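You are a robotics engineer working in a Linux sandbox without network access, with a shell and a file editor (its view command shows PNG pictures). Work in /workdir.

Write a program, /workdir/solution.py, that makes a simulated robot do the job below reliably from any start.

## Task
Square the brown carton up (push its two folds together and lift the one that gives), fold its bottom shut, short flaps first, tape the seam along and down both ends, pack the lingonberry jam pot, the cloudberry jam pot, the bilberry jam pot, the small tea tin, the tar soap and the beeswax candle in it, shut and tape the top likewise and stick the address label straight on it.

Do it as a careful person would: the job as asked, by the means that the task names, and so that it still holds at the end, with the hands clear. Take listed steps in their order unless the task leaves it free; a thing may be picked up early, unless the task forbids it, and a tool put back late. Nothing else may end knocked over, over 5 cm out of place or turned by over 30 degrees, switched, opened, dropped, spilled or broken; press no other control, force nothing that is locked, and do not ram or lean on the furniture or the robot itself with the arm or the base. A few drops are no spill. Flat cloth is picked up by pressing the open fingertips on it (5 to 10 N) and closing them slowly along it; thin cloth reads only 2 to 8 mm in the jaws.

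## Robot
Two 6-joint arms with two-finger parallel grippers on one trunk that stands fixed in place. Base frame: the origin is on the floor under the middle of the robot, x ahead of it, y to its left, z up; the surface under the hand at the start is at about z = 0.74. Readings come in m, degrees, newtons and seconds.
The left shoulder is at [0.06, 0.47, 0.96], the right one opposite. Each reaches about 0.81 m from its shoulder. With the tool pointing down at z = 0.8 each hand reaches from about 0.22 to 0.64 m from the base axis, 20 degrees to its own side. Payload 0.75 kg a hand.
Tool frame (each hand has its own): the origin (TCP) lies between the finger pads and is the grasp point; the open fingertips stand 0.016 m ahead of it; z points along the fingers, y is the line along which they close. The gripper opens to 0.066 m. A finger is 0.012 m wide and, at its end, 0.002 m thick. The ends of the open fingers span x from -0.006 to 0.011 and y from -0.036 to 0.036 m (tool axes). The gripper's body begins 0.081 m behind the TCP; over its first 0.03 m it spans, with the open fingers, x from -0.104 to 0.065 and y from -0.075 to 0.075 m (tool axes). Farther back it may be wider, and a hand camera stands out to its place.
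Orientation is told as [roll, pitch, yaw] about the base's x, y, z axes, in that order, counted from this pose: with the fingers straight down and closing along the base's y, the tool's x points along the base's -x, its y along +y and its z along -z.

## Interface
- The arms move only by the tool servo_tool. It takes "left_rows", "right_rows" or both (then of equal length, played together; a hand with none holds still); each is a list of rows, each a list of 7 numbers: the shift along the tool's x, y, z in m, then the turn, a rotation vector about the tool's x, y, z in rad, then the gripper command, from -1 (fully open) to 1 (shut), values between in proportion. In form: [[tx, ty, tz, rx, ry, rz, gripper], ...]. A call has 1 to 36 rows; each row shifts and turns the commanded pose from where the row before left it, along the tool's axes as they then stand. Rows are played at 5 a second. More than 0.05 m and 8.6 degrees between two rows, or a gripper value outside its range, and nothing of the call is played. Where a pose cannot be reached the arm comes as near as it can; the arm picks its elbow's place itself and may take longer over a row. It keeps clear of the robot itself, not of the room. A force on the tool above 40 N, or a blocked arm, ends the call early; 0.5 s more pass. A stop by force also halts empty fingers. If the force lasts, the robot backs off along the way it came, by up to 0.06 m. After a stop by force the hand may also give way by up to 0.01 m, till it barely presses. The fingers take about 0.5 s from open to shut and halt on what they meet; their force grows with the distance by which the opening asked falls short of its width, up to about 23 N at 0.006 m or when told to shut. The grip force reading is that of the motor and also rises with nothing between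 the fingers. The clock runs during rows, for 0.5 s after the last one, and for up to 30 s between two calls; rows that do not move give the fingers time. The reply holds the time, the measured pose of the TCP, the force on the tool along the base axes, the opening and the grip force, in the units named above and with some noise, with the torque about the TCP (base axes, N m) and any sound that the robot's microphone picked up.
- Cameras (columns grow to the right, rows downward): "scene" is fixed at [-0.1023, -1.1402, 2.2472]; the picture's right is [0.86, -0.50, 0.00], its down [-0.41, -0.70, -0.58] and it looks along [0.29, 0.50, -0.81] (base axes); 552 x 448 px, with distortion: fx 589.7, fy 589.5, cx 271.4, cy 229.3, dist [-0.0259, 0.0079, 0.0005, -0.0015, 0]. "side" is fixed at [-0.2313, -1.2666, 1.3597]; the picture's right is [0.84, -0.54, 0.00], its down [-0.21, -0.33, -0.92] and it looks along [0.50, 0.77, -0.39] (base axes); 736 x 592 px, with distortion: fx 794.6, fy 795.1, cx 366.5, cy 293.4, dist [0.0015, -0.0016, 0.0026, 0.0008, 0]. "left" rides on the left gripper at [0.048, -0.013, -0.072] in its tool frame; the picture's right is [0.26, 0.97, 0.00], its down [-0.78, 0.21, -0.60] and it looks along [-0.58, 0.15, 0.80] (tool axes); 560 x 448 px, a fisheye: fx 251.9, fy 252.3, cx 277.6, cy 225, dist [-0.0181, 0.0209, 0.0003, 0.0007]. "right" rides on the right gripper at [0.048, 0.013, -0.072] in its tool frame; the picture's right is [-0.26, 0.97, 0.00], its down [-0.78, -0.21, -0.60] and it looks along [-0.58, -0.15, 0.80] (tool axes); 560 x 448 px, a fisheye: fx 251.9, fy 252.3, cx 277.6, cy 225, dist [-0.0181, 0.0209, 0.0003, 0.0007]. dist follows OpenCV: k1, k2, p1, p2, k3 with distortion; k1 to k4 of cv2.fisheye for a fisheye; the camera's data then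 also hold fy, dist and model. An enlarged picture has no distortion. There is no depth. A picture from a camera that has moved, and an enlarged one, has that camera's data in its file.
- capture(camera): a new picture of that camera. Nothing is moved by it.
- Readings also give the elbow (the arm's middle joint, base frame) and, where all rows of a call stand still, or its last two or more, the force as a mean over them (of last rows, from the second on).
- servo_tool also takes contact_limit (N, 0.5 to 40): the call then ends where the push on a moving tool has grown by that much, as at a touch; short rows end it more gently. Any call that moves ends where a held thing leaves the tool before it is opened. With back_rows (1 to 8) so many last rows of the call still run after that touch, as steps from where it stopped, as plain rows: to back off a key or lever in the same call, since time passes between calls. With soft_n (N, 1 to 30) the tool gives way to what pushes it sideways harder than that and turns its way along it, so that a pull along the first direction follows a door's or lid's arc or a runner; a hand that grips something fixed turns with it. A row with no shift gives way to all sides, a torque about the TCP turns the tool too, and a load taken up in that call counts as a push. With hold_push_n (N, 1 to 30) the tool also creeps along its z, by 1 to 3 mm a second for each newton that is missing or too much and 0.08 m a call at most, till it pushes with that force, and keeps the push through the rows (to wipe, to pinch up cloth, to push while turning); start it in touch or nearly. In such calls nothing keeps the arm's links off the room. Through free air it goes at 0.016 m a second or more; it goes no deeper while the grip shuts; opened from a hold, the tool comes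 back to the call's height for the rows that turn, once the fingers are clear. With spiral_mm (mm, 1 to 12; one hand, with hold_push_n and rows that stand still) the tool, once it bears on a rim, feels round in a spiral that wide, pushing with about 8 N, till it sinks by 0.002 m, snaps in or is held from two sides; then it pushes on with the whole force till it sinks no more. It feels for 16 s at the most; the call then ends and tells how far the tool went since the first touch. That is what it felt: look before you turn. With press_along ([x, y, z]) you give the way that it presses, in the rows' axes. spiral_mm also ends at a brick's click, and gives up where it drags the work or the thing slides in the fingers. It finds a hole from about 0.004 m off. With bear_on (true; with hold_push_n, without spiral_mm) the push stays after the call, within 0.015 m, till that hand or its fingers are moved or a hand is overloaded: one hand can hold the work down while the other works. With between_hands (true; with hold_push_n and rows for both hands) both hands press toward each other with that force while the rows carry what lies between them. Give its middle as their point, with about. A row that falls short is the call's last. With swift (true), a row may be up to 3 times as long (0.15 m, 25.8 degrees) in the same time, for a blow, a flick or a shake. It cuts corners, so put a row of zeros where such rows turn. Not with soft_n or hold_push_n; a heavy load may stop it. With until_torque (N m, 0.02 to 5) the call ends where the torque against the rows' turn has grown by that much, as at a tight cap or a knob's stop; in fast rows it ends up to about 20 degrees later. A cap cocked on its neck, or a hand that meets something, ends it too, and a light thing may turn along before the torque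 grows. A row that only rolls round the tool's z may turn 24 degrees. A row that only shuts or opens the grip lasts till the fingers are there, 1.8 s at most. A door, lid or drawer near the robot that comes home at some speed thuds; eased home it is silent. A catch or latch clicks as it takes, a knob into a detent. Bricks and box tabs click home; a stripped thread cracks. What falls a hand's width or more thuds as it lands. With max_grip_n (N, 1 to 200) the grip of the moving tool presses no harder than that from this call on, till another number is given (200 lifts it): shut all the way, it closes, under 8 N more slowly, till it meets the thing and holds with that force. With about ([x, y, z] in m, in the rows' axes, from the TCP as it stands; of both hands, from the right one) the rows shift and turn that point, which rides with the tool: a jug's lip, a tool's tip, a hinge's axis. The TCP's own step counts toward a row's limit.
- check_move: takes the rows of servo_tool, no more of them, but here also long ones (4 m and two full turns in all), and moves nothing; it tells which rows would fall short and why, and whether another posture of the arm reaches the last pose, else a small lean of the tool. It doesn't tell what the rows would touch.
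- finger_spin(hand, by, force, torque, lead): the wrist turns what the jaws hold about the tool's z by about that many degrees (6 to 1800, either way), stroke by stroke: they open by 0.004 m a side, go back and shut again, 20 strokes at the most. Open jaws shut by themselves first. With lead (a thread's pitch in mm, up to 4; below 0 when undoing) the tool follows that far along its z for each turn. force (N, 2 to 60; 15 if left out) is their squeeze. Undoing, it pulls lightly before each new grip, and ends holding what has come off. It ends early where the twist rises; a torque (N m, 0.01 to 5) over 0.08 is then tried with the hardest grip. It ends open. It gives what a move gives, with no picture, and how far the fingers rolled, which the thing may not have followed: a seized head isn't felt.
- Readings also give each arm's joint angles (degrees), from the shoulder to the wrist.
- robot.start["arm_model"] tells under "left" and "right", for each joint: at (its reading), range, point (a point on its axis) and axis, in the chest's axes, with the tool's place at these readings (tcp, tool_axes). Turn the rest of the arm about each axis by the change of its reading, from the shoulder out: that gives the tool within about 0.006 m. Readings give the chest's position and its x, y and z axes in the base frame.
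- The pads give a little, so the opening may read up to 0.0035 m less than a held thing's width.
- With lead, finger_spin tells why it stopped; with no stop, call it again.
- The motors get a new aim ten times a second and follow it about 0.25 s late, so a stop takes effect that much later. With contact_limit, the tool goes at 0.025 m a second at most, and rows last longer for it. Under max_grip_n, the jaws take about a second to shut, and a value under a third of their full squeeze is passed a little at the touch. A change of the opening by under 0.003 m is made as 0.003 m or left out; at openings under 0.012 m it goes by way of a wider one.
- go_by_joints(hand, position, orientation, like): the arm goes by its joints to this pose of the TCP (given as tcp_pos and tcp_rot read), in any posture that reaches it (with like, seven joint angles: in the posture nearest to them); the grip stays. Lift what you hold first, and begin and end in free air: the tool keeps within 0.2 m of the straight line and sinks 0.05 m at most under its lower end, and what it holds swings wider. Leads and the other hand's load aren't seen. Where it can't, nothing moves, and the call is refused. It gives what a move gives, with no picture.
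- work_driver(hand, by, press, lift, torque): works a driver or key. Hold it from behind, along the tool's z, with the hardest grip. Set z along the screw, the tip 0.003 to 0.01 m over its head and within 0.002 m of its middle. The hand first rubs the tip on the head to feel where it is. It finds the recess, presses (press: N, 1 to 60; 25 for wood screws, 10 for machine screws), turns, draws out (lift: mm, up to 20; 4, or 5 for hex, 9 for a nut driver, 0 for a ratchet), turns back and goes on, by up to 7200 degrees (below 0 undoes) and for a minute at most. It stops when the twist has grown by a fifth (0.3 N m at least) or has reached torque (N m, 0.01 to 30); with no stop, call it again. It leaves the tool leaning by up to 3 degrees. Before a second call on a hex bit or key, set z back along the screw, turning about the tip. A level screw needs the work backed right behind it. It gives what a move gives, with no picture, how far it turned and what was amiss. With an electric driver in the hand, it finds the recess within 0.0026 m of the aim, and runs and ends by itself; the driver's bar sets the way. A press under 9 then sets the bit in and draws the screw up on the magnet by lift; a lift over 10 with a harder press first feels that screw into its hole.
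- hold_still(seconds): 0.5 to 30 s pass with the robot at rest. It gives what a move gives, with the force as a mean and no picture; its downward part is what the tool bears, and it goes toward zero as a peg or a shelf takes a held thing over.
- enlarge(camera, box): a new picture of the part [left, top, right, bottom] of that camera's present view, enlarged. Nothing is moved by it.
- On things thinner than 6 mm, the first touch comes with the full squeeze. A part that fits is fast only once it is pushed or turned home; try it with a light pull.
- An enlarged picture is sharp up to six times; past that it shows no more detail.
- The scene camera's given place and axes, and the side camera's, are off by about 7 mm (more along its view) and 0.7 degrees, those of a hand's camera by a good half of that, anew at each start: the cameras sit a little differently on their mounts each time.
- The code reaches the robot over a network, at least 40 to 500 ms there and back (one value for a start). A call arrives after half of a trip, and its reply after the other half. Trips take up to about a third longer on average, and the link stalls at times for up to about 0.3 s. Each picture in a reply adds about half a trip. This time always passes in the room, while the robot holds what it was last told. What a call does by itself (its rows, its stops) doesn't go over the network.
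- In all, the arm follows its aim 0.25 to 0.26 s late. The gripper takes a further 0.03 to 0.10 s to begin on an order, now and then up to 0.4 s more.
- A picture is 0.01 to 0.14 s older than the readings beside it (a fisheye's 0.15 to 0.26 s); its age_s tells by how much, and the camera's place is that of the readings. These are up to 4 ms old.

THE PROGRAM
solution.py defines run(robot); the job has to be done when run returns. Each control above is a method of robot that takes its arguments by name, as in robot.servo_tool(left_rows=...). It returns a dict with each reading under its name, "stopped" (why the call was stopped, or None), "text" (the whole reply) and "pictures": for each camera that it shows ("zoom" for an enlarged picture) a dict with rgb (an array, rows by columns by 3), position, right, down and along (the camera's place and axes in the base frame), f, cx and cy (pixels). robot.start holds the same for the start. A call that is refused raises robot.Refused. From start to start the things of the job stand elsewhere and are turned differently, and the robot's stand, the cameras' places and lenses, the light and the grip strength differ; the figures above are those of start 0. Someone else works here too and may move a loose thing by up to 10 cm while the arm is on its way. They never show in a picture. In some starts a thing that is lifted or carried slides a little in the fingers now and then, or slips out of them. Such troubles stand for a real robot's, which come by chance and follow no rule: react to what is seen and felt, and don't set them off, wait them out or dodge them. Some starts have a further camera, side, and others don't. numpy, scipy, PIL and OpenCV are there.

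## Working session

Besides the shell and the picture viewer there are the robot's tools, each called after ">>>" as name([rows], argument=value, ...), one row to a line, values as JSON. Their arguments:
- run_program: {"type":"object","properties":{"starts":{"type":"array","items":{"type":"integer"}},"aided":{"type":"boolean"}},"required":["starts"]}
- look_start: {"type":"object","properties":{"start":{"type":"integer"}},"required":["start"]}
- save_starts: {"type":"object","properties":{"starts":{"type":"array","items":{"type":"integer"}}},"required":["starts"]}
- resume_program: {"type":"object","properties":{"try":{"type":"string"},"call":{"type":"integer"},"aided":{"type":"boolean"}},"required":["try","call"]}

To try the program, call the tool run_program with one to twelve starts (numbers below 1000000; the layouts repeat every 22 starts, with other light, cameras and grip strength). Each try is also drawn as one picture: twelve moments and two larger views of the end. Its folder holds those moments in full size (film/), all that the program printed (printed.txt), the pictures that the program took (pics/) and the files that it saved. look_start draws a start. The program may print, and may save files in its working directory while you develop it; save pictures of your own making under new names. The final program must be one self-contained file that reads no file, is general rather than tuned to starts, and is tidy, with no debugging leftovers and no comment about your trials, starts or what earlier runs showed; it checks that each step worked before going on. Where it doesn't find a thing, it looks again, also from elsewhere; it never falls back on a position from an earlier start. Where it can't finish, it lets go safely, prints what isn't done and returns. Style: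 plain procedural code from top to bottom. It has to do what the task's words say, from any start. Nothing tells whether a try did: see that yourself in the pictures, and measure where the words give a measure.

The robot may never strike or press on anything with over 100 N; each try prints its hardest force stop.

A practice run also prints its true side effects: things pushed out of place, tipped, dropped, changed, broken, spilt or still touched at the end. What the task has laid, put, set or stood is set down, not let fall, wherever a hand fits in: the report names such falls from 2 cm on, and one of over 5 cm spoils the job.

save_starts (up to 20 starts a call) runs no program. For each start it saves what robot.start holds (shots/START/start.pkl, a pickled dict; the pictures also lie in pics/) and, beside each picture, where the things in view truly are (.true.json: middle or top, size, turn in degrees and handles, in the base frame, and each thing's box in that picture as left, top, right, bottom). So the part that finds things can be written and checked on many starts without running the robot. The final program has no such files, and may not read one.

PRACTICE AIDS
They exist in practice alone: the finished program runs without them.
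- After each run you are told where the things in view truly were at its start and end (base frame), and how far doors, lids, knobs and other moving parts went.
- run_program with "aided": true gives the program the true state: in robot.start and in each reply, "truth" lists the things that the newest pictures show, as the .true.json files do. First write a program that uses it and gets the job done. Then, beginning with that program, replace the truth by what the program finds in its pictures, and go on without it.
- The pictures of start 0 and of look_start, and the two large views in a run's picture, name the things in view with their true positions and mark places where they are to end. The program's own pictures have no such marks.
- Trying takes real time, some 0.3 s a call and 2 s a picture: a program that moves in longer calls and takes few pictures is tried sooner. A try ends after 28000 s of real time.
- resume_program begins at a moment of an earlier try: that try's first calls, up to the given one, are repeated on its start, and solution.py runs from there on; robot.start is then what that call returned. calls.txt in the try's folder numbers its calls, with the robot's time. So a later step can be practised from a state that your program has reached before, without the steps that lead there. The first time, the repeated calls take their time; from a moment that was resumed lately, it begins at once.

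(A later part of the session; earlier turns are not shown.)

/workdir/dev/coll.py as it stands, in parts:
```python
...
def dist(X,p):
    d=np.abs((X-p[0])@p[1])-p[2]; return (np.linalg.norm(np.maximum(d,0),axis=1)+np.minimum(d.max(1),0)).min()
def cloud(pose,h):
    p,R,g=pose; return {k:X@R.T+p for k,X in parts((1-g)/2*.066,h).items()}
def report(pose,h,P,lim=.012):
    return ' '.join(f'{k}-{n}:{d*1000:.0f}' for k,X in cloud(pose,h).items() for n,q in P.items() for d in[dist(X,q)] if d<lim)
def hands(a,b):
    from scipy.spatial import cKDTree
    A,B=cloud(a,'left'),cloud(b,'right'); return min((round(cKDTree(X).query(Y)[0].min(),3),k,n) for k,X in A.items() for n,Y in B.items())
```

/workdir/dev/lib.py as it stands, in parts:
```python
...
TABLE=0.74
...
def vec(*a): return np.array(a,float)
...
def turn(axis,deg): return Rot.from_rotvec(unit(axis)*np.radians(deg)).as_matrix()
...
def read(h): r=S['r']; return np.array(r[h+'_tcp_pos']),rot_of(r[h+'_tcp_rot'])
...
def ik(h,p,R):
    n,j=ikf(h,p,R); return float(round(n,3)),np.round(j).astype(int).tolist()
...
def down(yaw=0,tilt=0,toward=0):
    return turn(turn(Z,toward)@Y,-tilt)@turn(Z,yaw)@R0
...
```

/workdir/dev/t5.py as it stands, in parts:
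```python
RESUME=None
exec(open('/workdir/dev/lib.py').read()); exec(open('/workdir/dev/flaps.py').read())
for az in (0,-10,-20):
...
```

View /workdir/v/a.png

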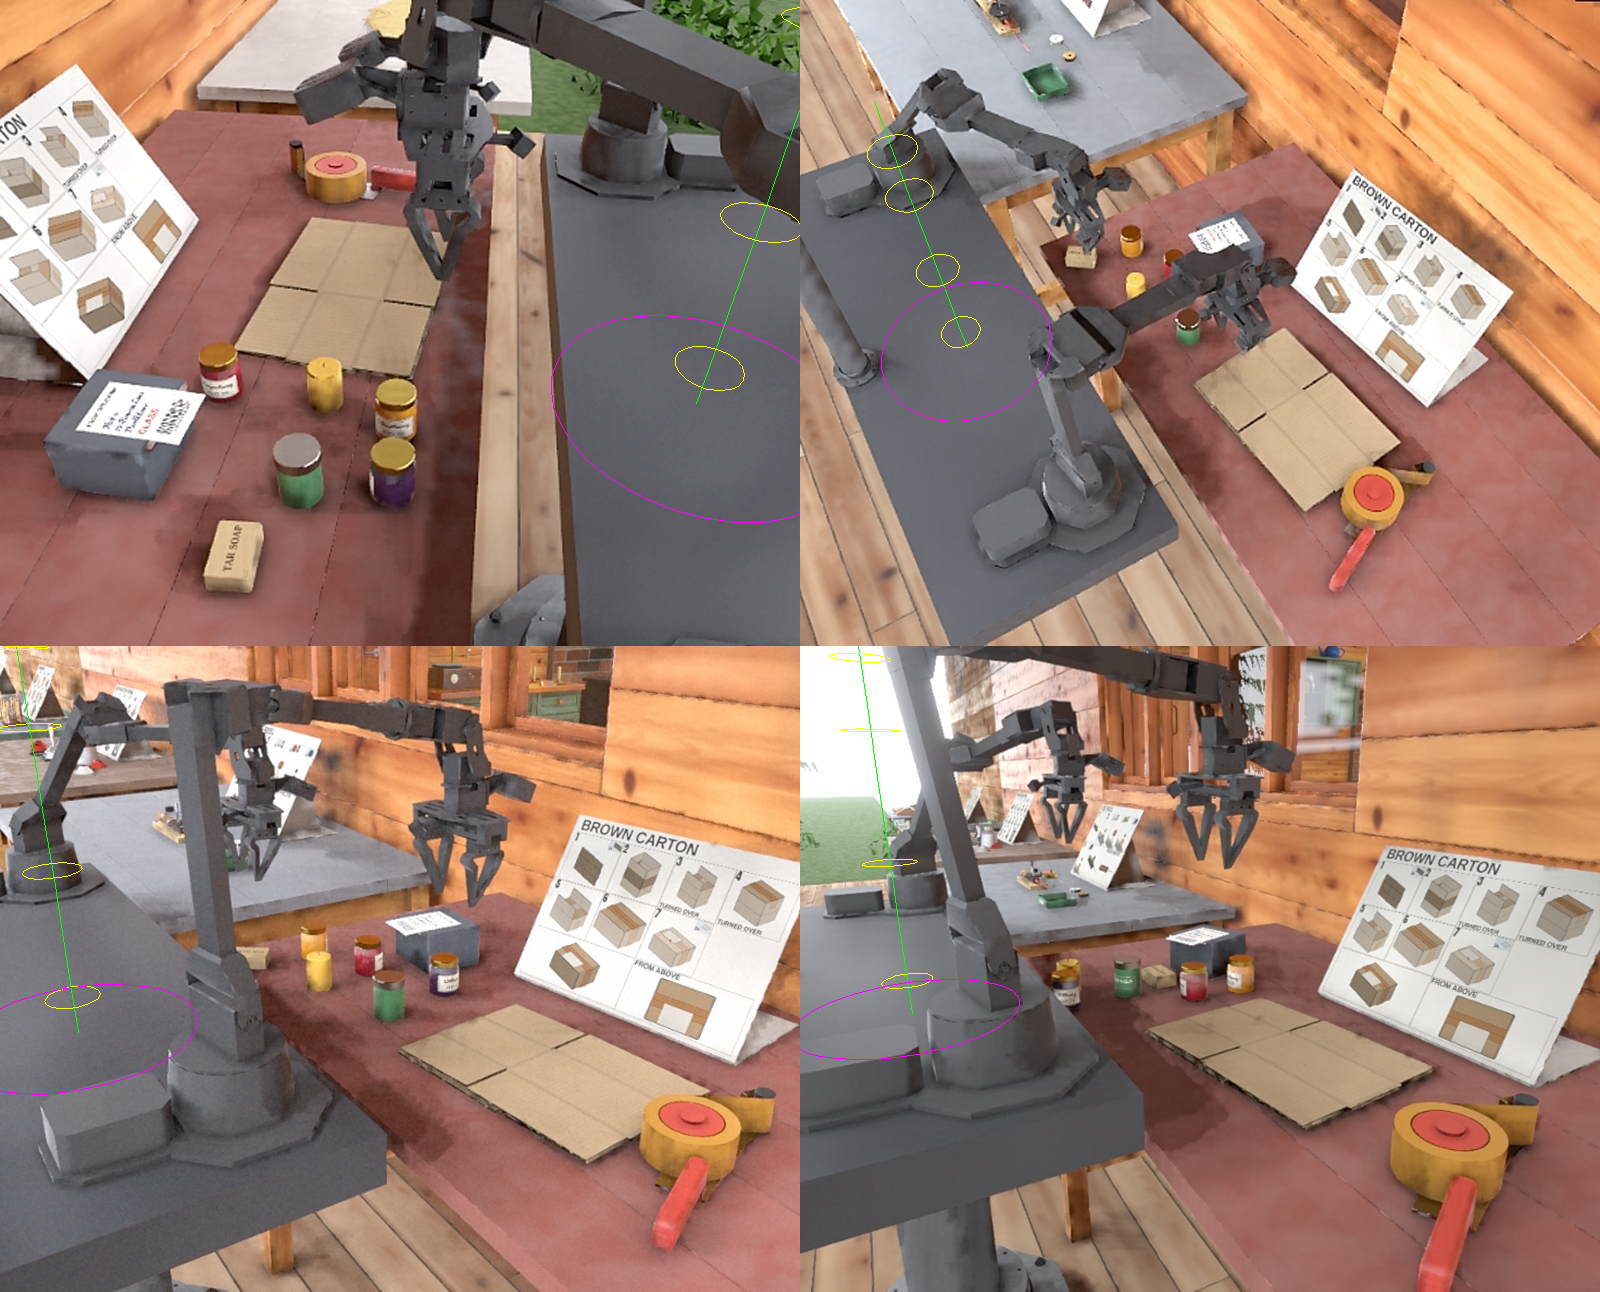

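```bash
cd /workdir
cat > dev/flaps.py <<'E'
def azim(v): return float(np.degrees(np.arctan2(v[1],v[0])))
def aim(az,pitch,roll):
    """roll 0: fisheye down, +90: fisheye to the right of the pointing direction, 180: fisheye up"""
    return down(az,90-pitch,az)@turn(Z,-roll)
def flap_point(H,n,a,r):
    t=np.radians(a); return H+r*(np.cos(t)*Z+np.sin(t)*n)+0.002*np.sin(t)*(np.sin(t)*Z-np.cos(t)*n)
LOWER=vec(0.002,-0.036,0.016); UPPER=vec(0.002,0.035,0.016); UNDER=vec(-0.004,0,0.016)
def near_pose(H,n,a,lift=0.):
    pitch=np.interp(a,[55,75,90,108],[10,26,40,58]); s=np.radians(23-pitch); R=aim(azim(n),pitch,-90)
    tip=flap_point(H,n,a,np.interp(a,[70,90],[0.075,0.06]))+np.interp(a,[55,75],[0.02,0.])*(np.cos(s)*n+np.sin(s)*Z)+lift*Z
    return tip-R@LOWER,R,-1.
def far_pose(H,n,a,lift=0.):
    pitch=np.interp(a,[60,105],[36,64]); s=np.radians(13); R=aim(azim(-n),pitch,-90)
    tip=flap_point(H,n,a,np.interp(a,[25,55],[0.075,0.058]))-np.interp(a,[15,50],[0.018,0.])*(np.cos(s)*n+np.sin(s)*Z)+lift*Z
    return tip-R@LOWER,R,-1.
def hold_pose(M,e,h):
    """M: middle of the short flaps' level; h: height of the upper fingertip"""
    R=aim(azim(e),np.interp(h,[0.003,0.04],[73,58]),-90)
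    return M+np.interp(h,[0.003,0.04],[0.049,0.058])*e+h*Z-R@UPPER,R,-1.
def long_pose(H,n,a,az,lift=0.,r=0.055):
    d=turn(Z,az)@X; pitch=np.interp(a,[55,90],[8,30]); s=np.radians(20-pitch); R=aim(az,pitch,180)
    tip=flap_point(H,n,a,np.interp(a,[70,90],[0.075,r]))+np.interp(a,[55,75],[0.02,0.])/(d@n)*(np.cos(s)*d+np.sin(s)*Z)+lift*Z
    return tip-R@UNDER,R,1.
def both_pose(M,f,h,over=0.022,az=None):
    """left finger laid over both long flaps; M on the seam"""
    R=aim(azim(-f) if az is None else az,np.interp(h,[0,0.04],[24,20]),180); return M-(over+0.35*max(0,min(h,0.05)))*f+h*Z-R@UNDER,R,1.
E
cat > dev/t3.py <<'E'
RESUME=None
exec(open('/workdir/dev/lib.py').read()); exec(open('/workdir/dev/flaps.py').read())
import sys; sys.path.insert(0,'/workdir/dev'); import coll
c=vec(0.40,-0.15,TABLE); e=turn(Z,-18)@X; f=np.cross(Z,e); zt=TABLE+0.172
Hn,Hf=c-0.107*e+0.168*Z,c+0.107*e+0.168*Z; Hl,Hr=c+0.0765*f+0.172*Z,c-0.0765*f+0.172*Z
print('near')
for a in (0,30,55,75,90,105):
    w=near_pose(Hn-0.015*f,e,a); print(a,ik('right',*w[:2]),coll.report(w,'right',coll.box(c,e,zt,dict(near=a))))
print('far')
for a in (0,15,30,45,60,75,90,105):
    w=far_pose(Hf-0.015*f,-e,a); print(a,ik('right',*w[:2]),coll.report(w,'right',coll.box(c,e,zt,dict(far=a,near=55))))
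print('hold')
for h in (0.06,0.04,0.03,0.02,0.01,0.003):
    w=hold_pose(c+0.168*Z-0.025*f,e,h); an=[min(a for a in range(50,130) if min(coll.dist(X,coll.box(c,e,zt,{k:a})[k]) for X in coll.cloud(w,'right').values())>0) for k in('near','far')]
    print(h,an,ik('right',*w[:2]),coll.report(w,'right',coll.box(c,e,zt,dict(near=an[0],far=an[1]))),coll.cloud(w,'right')['tip'][:,2].min()-TABLE-.168)
print('left long')
for a in (0,20,30,40,50):
    v=long_pose(Hl-0.06*e,-f,a,-98); B=coll.box(c,e,zt,dict(far=90,near=90,left=a)); print(a,ik('left',*v[:2]),coll.report(v,'left',B),'|',coll.report(w,'right',B),coll.hands(v,w))
for a in (0,50,70,90):
    v=long_pose(Hl-0.03*e,-f,90,-98); w=long_pose(Hr+0.04*e,f,a,80);B=coll.box(c,e,zt,dict(far=95,near=95,left=90,right=a)); print(a,ik('left',*v[:2]),ik('right',*w[:2]),coll.report(v,'left',B),'|',coll.report(w,'right',B),coll.hands(v,w))
for h in (0.05,0.02,0.002):
    v=both_pose(c+0.172*Z+0.0*e,f,h,az=-92); a=np.degrees(np.arccos(h/0.075)); print(h,ik('left',*v[:2]),coll.report(v,'left',coll.box(c,e,zt,dict(far=95,near=95,left=a,right=a))))
E
python3 dev/t3.py
```

```text
near
0 (0.411, [82, 18, 106, -76, 93, -145]) tip-near:5 finger-near:-0
30 (0.404, [77, 18, 108, -79, 88, -144]) tip-near:5 finger-near:0
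55 (0.399, [73, 20, 109, -81, 85, -141]) tip-near:7 finger-near:0
75 (0.404, [71, 18, 108, -69, 75, -148]) tip-near:-0 finger-near:5
90 (0.411, [67, 16, 106, -56, 67, -158]) tip-near:0 finger-near:5
105 (0.422, [60, 15, 103, -40, 61, -172]) tip-near:-0 finger-near:5
far
0 (0.472, [45, 19, 89, -58, 59, 180]) tip-far:3 finger-far:0
15 (0.464, [48, 17, 91, -59, 60, -178]) tip-far:3 finger-far:-0
30 (0.452, [51, 16, 95, -59, 61, -174]) tip-far:-1 finger-far:3
45 (0.442, [53, 16, 98, -61, 61, -170]) tip-far:-1 finger-far:3
60 (0.434, [54, 17, 100, -62, 61, -167]) tip-far:-1 finger-far:1 rail-near:11
75 (0.444, [51, 18, 97, -50, 58, -176]) tip-far:-0 finger-far:2 rail-near:11
90 (0.455, [48, 19, 94, -39, 57, 174]) tip-far:0 finger-far:9
105 (0.469, [44, 22, 90, -27, 58, 164]) tip-far:-0
hold
0.06 [50, 50] (0.442, [52, 13, 98, -34, 62, 175]) tip-far:11 finger-near:6 0.022375732239442364
0.04 [70, 55] (0.434, [52, 15, 100, -35, 59, 177]) tip-far:1 finger-near:0 finger-far:9 0.0023757322394424574
0.03 [75, 64] (0.437, [51, 15, 99, -31, 59, 173]) tip-far:1 finger-near:1 finger-far:11 -0.0032733237368987866
0.02 [83, 73] (0.441, [50, 16, 98, -26, 59, 170]) tip-far:0 finger-near:1 -0.008755866465306433
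0.01 [88, 83] (0.444, [48, 17, 97, -21, 60, 166]) tip-near:9 tip-far:0 finger-near:1 -0.014094503139718911
0.003 [93, 90] (0.446, [47, 18, 96, -18, 60, 163]) tip-near:5 tip-far:0 finger-near:1 -0.017758391035314264
left long
0 (0.479, [-45, 34, 87, -103, 54, -58]) tip-left:4 finger-left:0 | tip-near:8 tip-far:0 finger-near:-1 (np.float64(0.045), 'tip', 'cube')
20 (0.49, [-48, 36, 83, -104, 51, -59]) tip-left:4 finger-left:-0 | tip-near:8 tip-far:0 finger-near:-1 cube-left:12 (np.float64(0.03), 'tip', 'rail')
30 (0.495, [-49, 38, 81, -105, 50, -59]) tip-left:5 finger-left:0 | tip-near:8 tip-far:0 finger-near:-1 cube-left:4 (np.float64(0.018), 'tip', 'rail')
40 (0.5, [-50, 39, 80, -105, 50, -58]) tip-left:5 finger-left:-0 | tip-near:8 tip-far:0 finger-near:-1 cube-left:9 (np.float64(0.008), 'tip', 'rail')
50 (0.504, [-51, 41, 78, -106, 49, -58]) tip-left:6 finger-left:0 | tip-near:8 tip-far:0 finger-near:-1 (np.float64(0.001), 'tip', 'rail')
0 (0.537, [-50, 45, 66, -68, 44, -90]) (0.33, [8, 11, 125, 98, 72, 44]) tip-near:10 tip-left:0 finger-left:3 | tip-right:5 finger-right:0 (np.float64(0.116), 'finger', 'tip')
50 (0.537, [-50, 45, 66, -68, 44, -90]) (0.354, [16, 19, 120, 105, 67, 40]) tip-near:10 tip-left:0 finger-left:3 | tip-right:6 finger-right:0 (np.float64(0.068), 'finger', 'tip')
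70 (0.537, [-50, 45, 66, -68, 44, -90]) (0.36, [17, 18, 118, 97, 59, 46]) tip-near:10 tip-left:0 finger-left:3 | tip-right:0 finger-right:3 (np.float64(0.065), 'finger', 'tip')
90 (0.537, [-50, 45, 66, -68, 44, -90]) (0.361, [17, 16, 118, 84, 51, 56]) tip-near:10 tip-left:0 finger-left:3 | tip-far:10 tip-right:0 finger-right:3 (np.float64(0.07), 'tip', 'tip')
0.05 (0.572, [-54, 52, 50, -72, 38, -97]) tip-right:1 finger-left:0 finger-right:-0 rail-left:1 dummy-left:7 dummy-leftW:6
0.02 (0.565, [-53, 52, 54, -74, 37, -93]) tip-right:2 finger-left:0 finger-right:-0 rail-left:9
0.002 (0.562, [-53, 53, 55, -73, 37, -92]) tip-left:10 tip-right:-1 finger-left:0 finger-right:-0 rail-near:10 rail-left:5 rail-leftW:8
```

```bash
cd /workdir && ls dev runs | head -100 && cat dev/lib.py
```

```text
dev:
build.py
carve.py
coll.py
dry.py
e.py
e_overfold.py
e_short.py
e_stand.py
e_tip2.py
flaps.py
geo.py
last.sh
lib.py
mont.py
t1.py
t2.py
t3.py
t4.py
t5.py
tab.py
tab2.py

runs:
003_start0
004_start0
005_start11
006_start11
007_start11
008_start11
009_start11
010_start11
011_start11
012_start11
013_start11
014_start11
015_start11
016_start11
017_start11
018_start11
019_start11
020_start11
021_start11
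022_start11
023_start11
024_start11
025_start11
026_start11
027_start11
028_start11
029_start11
030_start11
031_start11
032_start11
033_start11
034_start11
import numpy as np, cv2, json, pickle, time
from scipy.spatial.transform import Rotation as Rot
TABLE=0.74
R0=np.diag([-1.,1.,-1.])
X,Y,Z=np.eye(3)
S={'n':0}
HANDS=('left','right')
def vec(*a): return np.array(a,float)
def unit(v): v=np.asarray(v,float); return v/np.linalg.norm(v)
def turn(axis,deg): return Rot.from_rotvec(unit(axis)*np.radians(deg)).as_matrix()
def rot_of(rpy): return Rot.from_euler('xyz',rpy,degrees=True).as_matrix()@R0
def rpy_of(R): return Rot.from_matrix(R@R0).as_euler('xyz',degrees=True)
def rotvec(R): return Rot.from_matrix(R).as_rotvec()
def frame(z,y):
    z=unit(z); y=unit(y-(y@z)*z); return np.c_[np.cross(y,z),y,z]
def call(name,**kw):
    S['n']+=1
    r=getattr(ROBOT,name)(**kw)
    if 't' in r: S['r']={k:v for k,v in r.items() if k not in('pictures','text')}
    if r.get('truth'): S['T']={t['name'].replace('brown carton ',''):t for t in r['truth']}
    for c,p in r.get('pictures',{}).items():
        f=f"p{S['n']:03d}_{kw.get('camera')}"
        cv2.imwrite(f+'.png',p['rgb'][...,::-1]); json.dump({k:(v.tolist() if hasattr(v,'tolist') else v) for k,v in p.items() if k!='rgb'},open(f+'.json','w'))
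    if name!='servo_tool': dump()
    return r
def dump():
    with open('state.pk','ab') as f: pickle.dump(S,f)
def read(h): r=S['r']; return np.array(r[h+'_tcp_pos']),rot_of(r[h+'_tcp_rot'])
def begin(robot):
    global ROBOT
    ROBOT=robot
    if RESUME:
        S.update(pickle.loads(RESUME)); return
    S['r']={k:v for k,v in robot.start.items() if k not in('pictures','text')}
    S['cams']={k:{a:b for a,b in v.items() if a!='rgb'} for k,v in robot.start['pictures'].items()}
    if robot.start.get('truth'): S['T']={t['name'].replace('brown carton ',''):t for t in robot.start['truth']}
    for h in HANDS: S[h]=list(read(h))+[-1.]
def grip_for(gap): return float(np.clip(1-2*gap/0.066,-1,1))
def move(left=None,right=None,v=0.15,w=35,hold=1,quiet=False,**opt):
    """each hand: a list of (p,R,g) waypoints (None keeps the value)"""
    ways={h:([t] if isinstance(t,tuple) else t) for h,t in (('left',left),('right',right)) if t is not None}
    for h in ways: track(h,ways[h],verbose=False)
    m=max(len(t) for t in ways.values())
    cur={h:list(S[h]) for h in ways}; poses={h:[] for h in ways}
    for i in range(m):
        nxt={}; n=1
        for h,t in ways.items():
            wp=tuple(t[min(i,len(t)-1)])+(None,None)
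            nxt[h]=[cur[h][k] if wp[k] is None else wp[k] for k in range(3)]
            n=max(n,int(np.ceil(np.linalg.norm(nxt[h][0]-cur[h][0])/(v*0.2)-1e-6)),int(np.ceil(np.degrees(np.linalg.norm(rotvec(cur[h][1].T@nxt[h][1])))/(w*0.2)-1e-6)))
        for h in ways:
            a,b=cur[h],nxt[h]; rv=rotvec(a[1].T@b[1])
            poses[h]+=[[a[0]+(b[0]-a[0])*k/n,a[1]@Rot.from_rotvec(rv*k/n).as_matrix(),b[2]] for k in range(1,n+1)]
        cur=nxt
    for h in ways: poses[h]+=[poses[h][-1]]*hold
    N=len(poses[h])
    for i in range(0,N,36):
        kw={}
        for h in ways:
            rows=[]; a=S[h]
            for b in poses[h][i:i+36]:
                rows.append([float(x) for x in np.r_[a[1].T@(b[0]-a[0]),rotvec(a[1].T@b[1]),b[2]]]); a=b
            kw[h+'_rows']=rows
        r=call('servo_tool',**kw,**opt)
        for h in ways: S[h]=list(poses[h][i:i+36][-1])
        extra=[l for l in r['text'].split('\n') if not l.startswith(('t:','left_','right_','chest','left joints allow','right joints allow','stops so far'))]
        if extra: print('  !!',extra)
        if r['stopped'] or 'out of reach' in r['text']:
            for h in ways: S[h][:2]=read(h)
            dump()
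            if 'out of reach' in r['text'] and 'short by 0.00' not in r['text']:
                for h in ways: show(h)
                raise SystemExit
            break
        dump()
    if not quiet:
        for h in ways: show(h)
    return r
def show(h):
    r=S['r']; p,R=read(h)
    print(f"[{S['n']}] {h[0]} p",p.round(3),'e',((p-S[h][0])*1000).round().astype(int),np.degrees(rotvec(R@S[h][1].T)).round(1),'F',np.round(r.get(h+'_mean force',r[h+'_force'])).astype(int),'gap',r[h+'_finger_gap'],'j',np.delete(np.round(r[h+'_joint angles']).astype(int),2))
def snap(P,size=0.35,cams=('side','scene')):
    for c in cams:
        p=S['cams'][c]; d=np.asarray(P)-p['position']; z=d@p['along']
        u=p['cx']+p['f']*(d@p['right'])/z; v=p['cy']+p['f']*(d@p['down'])/z; k=p['f']*size/z/2
        W,H=(736,592) if c=='side' else (552,448)
        call('enlarge',camera=c,box=[int(max(0,u-k*1.2)),int(max(0,v-k)),int(min(W,u+k*1.2)),int(min(H,v+k))])
def angles():
    print('   ',{k:t['now'] for k,t in S['T'].items() if 'now' in t},{k:(t.get('centre',t.get('top')),t['yaw'],t.get('tilt')) for k,t in S['T'].items() if k in('brown carton','inside','red tape gun')})

def look_from(h,C,P,up):
    """tool pose with the camera at C looking at P; up = world direction of tool +x roughly"""
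    a=vec(-0.58,0.15 if h=='left' else -0.15,0.80); o=vec(0.048,-0.013 if h=='left' else 0.013,-0.072)
    A=frame(a,np.cross(a,X)); d=unit(P-C); B=frame(d,np.cross(d,up)); R=B@A.T
    return C-R@o,R

def shoulder(h): return vec(0.06,0.47 if h=='left' else -0.47,0.96)
def forearm(h,w):
    d=w-shoulder(h); n=np.linalg.norm(d); az=np.arctan2(d[1],d[0])
    el=np.arctan2(d[2],np.hypot(d[0],d[1])); m=min(n,0.6057)
    a=np.arccos((0.3058**2+m*m-0.09)/(2*0.3058*m)); b=np.arccos((0.09+m*m-0.3058**2)/(0.6*m))
    j2=90-np.degrees(el+a)-11.2; pitch=np.degrees(b-el)
    return n,[np.degrees(az),j2,pitch+90-j2],turn(Z,np.degrees(az))@turn(Y,pitch)
TOOL=np.c_[Z,Y,X]*vec(1,1,1)
def ikf(h,p,R):
    n,j,F=forearm(h,p-0.1997*R[:,2]); M=F.T@R
    j6=np.degrees(np.arccos(np.clip(M[0,2],-1,1))); j5=np.degrees(np.arctan2(M[1,2],-M[2,2]))
    N=(turn(X,j5)@turn(Y,j6)).T@M; j7=np.degrees(np.arctan2(N[2,1],N[1,1]))
    return n,np.r_[j,j5,j6,j7]
def ik(h,p,R):
    n,j=ikf(h,p,R); return float(round(n,3)),np.round(j).astype(int).tolist()
def swing_ways(h,p,R,g=None,flip=False,start=None,q0=None,n=10):
    p0,R_0=start or S[h][:2]
    q0=joints_near(h,p0,R_0,joints_now(h) if q0 is None else q0)[1][3:]; q1=ikf(h,p,R)[1][3:]
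    if flip: q1=vec(q1[0]-180*np.sign(q1[0]),-q1[1],q1[2]-180*np.sign(q1[2]))
    w0,w1=p0-0.1997*R_0[:,2],p-0.1997*R[:,2]; out=[]
    for k in range(1,n+1):
        w=w0+(w1-w0)*k/n; q=q0+(q1-q0)*k/n
        Rk=forearm(h,w)[2]@turn(X,q[0])@turn(Y,q[1])@turn(X,q[2])@np.c_[-Z,Y,X]
        out.append((w+0.1997*Rk[:,2],Rk,g))
    assert np.allclose(out[-1][1],R,atol=1e-6)
    return out
def swing(h,p,R,g=None,flip=False,v=0.2,w=40,**k): return move(**{h:swing_ways(h,p,R,g,flip)},v=v,w=w,**k)
def go(h,p=None,R=None,g=None,**kw): return move(**{h:(p,R,g)},**kw)
def fix(h,p,n=1):
    for _ in range(n): go(h,S[h][0]+(p-read(h)[0]),quiet=True)
    show(h)
def down(yaw=0,tilt=0,toward=0):
    return turn(turn(Z,toward)@Y,-tilt)@turn(Z,yaw)@R0
def pickplace(h,a,b,R,z=0.785,gap=0.066):
    a=vec(a[0],a[1],z); b=vec(b[0],b[1],z+0.002)
    go(h,a+0.08*Z,R,-1.,v=0.2,quiet=True); go(h,a+0.04*Z,quiet=True); e=a+0.04*Z-read(h)[0]; go(h,a+e,v=0.08)
    go(h,g=1.,hold=4,max_grip_n=12)
    move(**{h:[(a+0.1*Z,),(b+0.1*Z,),(b+0.02*Z,)]},v=0.15,quiet=True); e=b+0.02*Z-read(h)[0]; go(h,b+e,v=0.05)
    go(h,g=-1.,hold=3,max_grip_n=200,quiet=True); go(h,b+0.1*Z,quiet=True)
def carton():
    t=S['T']['brown carton']; Rz=turn(Z,t['yaw']); return vec(*t['centre'][:2],TABLE),Rz[:,0],Rz[:,1]

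def ang(P=(0.42,-0.19,0.85),size=0.5,cams=('side',)):
    snap(vec(*P),size,cams); T=S['T']; b=T.get('brown carton',{})
    print('  @%d t%.0f'%(S['n'],S['r']['t']),' '.join(''.join(w[0] for w in k.split()[:2]).replace('bw','K').replace('lw','L').replace('rw','R')+'=%.0f'%t['now'] for k,t in sorted(T.items()) if 'now' in t),b.get('centre'),b.get('yaw'),b.get('tilt'))

def joints_near(h,p,R,q):
    n,j=ikf(h,p,R); best=None
    for c in (j[3:],np.array([j[3]+180,-j[4],j[5]+180])):
        c=c.copy(); c[[0,2]]=q[[3,5]]+(c[[0,2]]-q[[3,5]]+180)%360-180
        if best is None or np.abs(c-q[3:]).sum()<np.abs(best-q[3:]).sum(): best=c
    return n,np.r_[j[:3],best]
def joints_now(h):
    q=np.delete(np.array(S['r'][h+'_joint angles'],float),2)
    return q*(vec(-1,1,1,-1,1,-1) if h=='left' else 1)
def track(h,ways,q=None,start=None,verbose=True):
    q=joints_now(h) if q is None else q; a=start or S[h][:2]; out=[]; Q=[]; N=[]
    for w in ways:
        w=tuple(w)+(None,); b=[a[0] if w[0] is None else w[0],a[1] if w[1] is None else w[1]]; rv=rotvec(a[1].T@b[1])
        for k in range(1,13):
            n,q=joints_near(h,a[0]+(b[0]-a[0])*k/12,a[1]@Rot.from_rotvec(rv*k/12).as_matrix(),q); Q.append(q); N.append(n)
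        a=b
    Q=np.array(Q)
    if verbose: print('   track',h,'reach %.3f..%.3f'%(min(N),max(N)),'min',Q.min(0).astype(int),'max',Q.max(0).astype(int),'end',q.astype(int),'|j6|min',int(np.abs(Q[:,4]).min()))
    bad=max(N)>0.602 or np.abs(Q[:,[3,5]]).max()>175 or Q[:,1].max()>70 or Q[:,4].max()>126 or Q[:,4].min()<-105 or Q[:,2].max()>165
    if bad:
        print('   BAD track',h,'reach %.3f..%.3f'%(min(N),max(N)),'min',Q.min(0).astype(int),'max',Q.max(0).astype(int)); raise SystemExit
    return q,a

GP=vec(-0.054,-0.0175,-0.008); GR0=down(0,12,0); GR=down(0,36,0); ROLLER=vec(0.1415,-0.0505,0.)
def gunpose(c,t,lean,g=1.):
    a=np.radians(lean); gx=-Z*np.cos(a)-t*np.sin(a); gy=-t*np.cos(a)+Z*np.sin(a); G=np.c_[gx,gy,np.cross(gx,gy)]
    return c+G@(GP-ROLLER),G@GR,g
def gun():
    t=S['T'].get('red tape gun'); p,R=read('right'); G=R@GR.T
    print('   gun',t and (((np.array(t['centre'])-(p-G@GP))*1000).round(),t['yaw'],t['tilt']),'roller',(p+G@(ROLLER-GP)).round(3),[k for k in S['T'] if 'tape' in k and 'gun' not in k])
```

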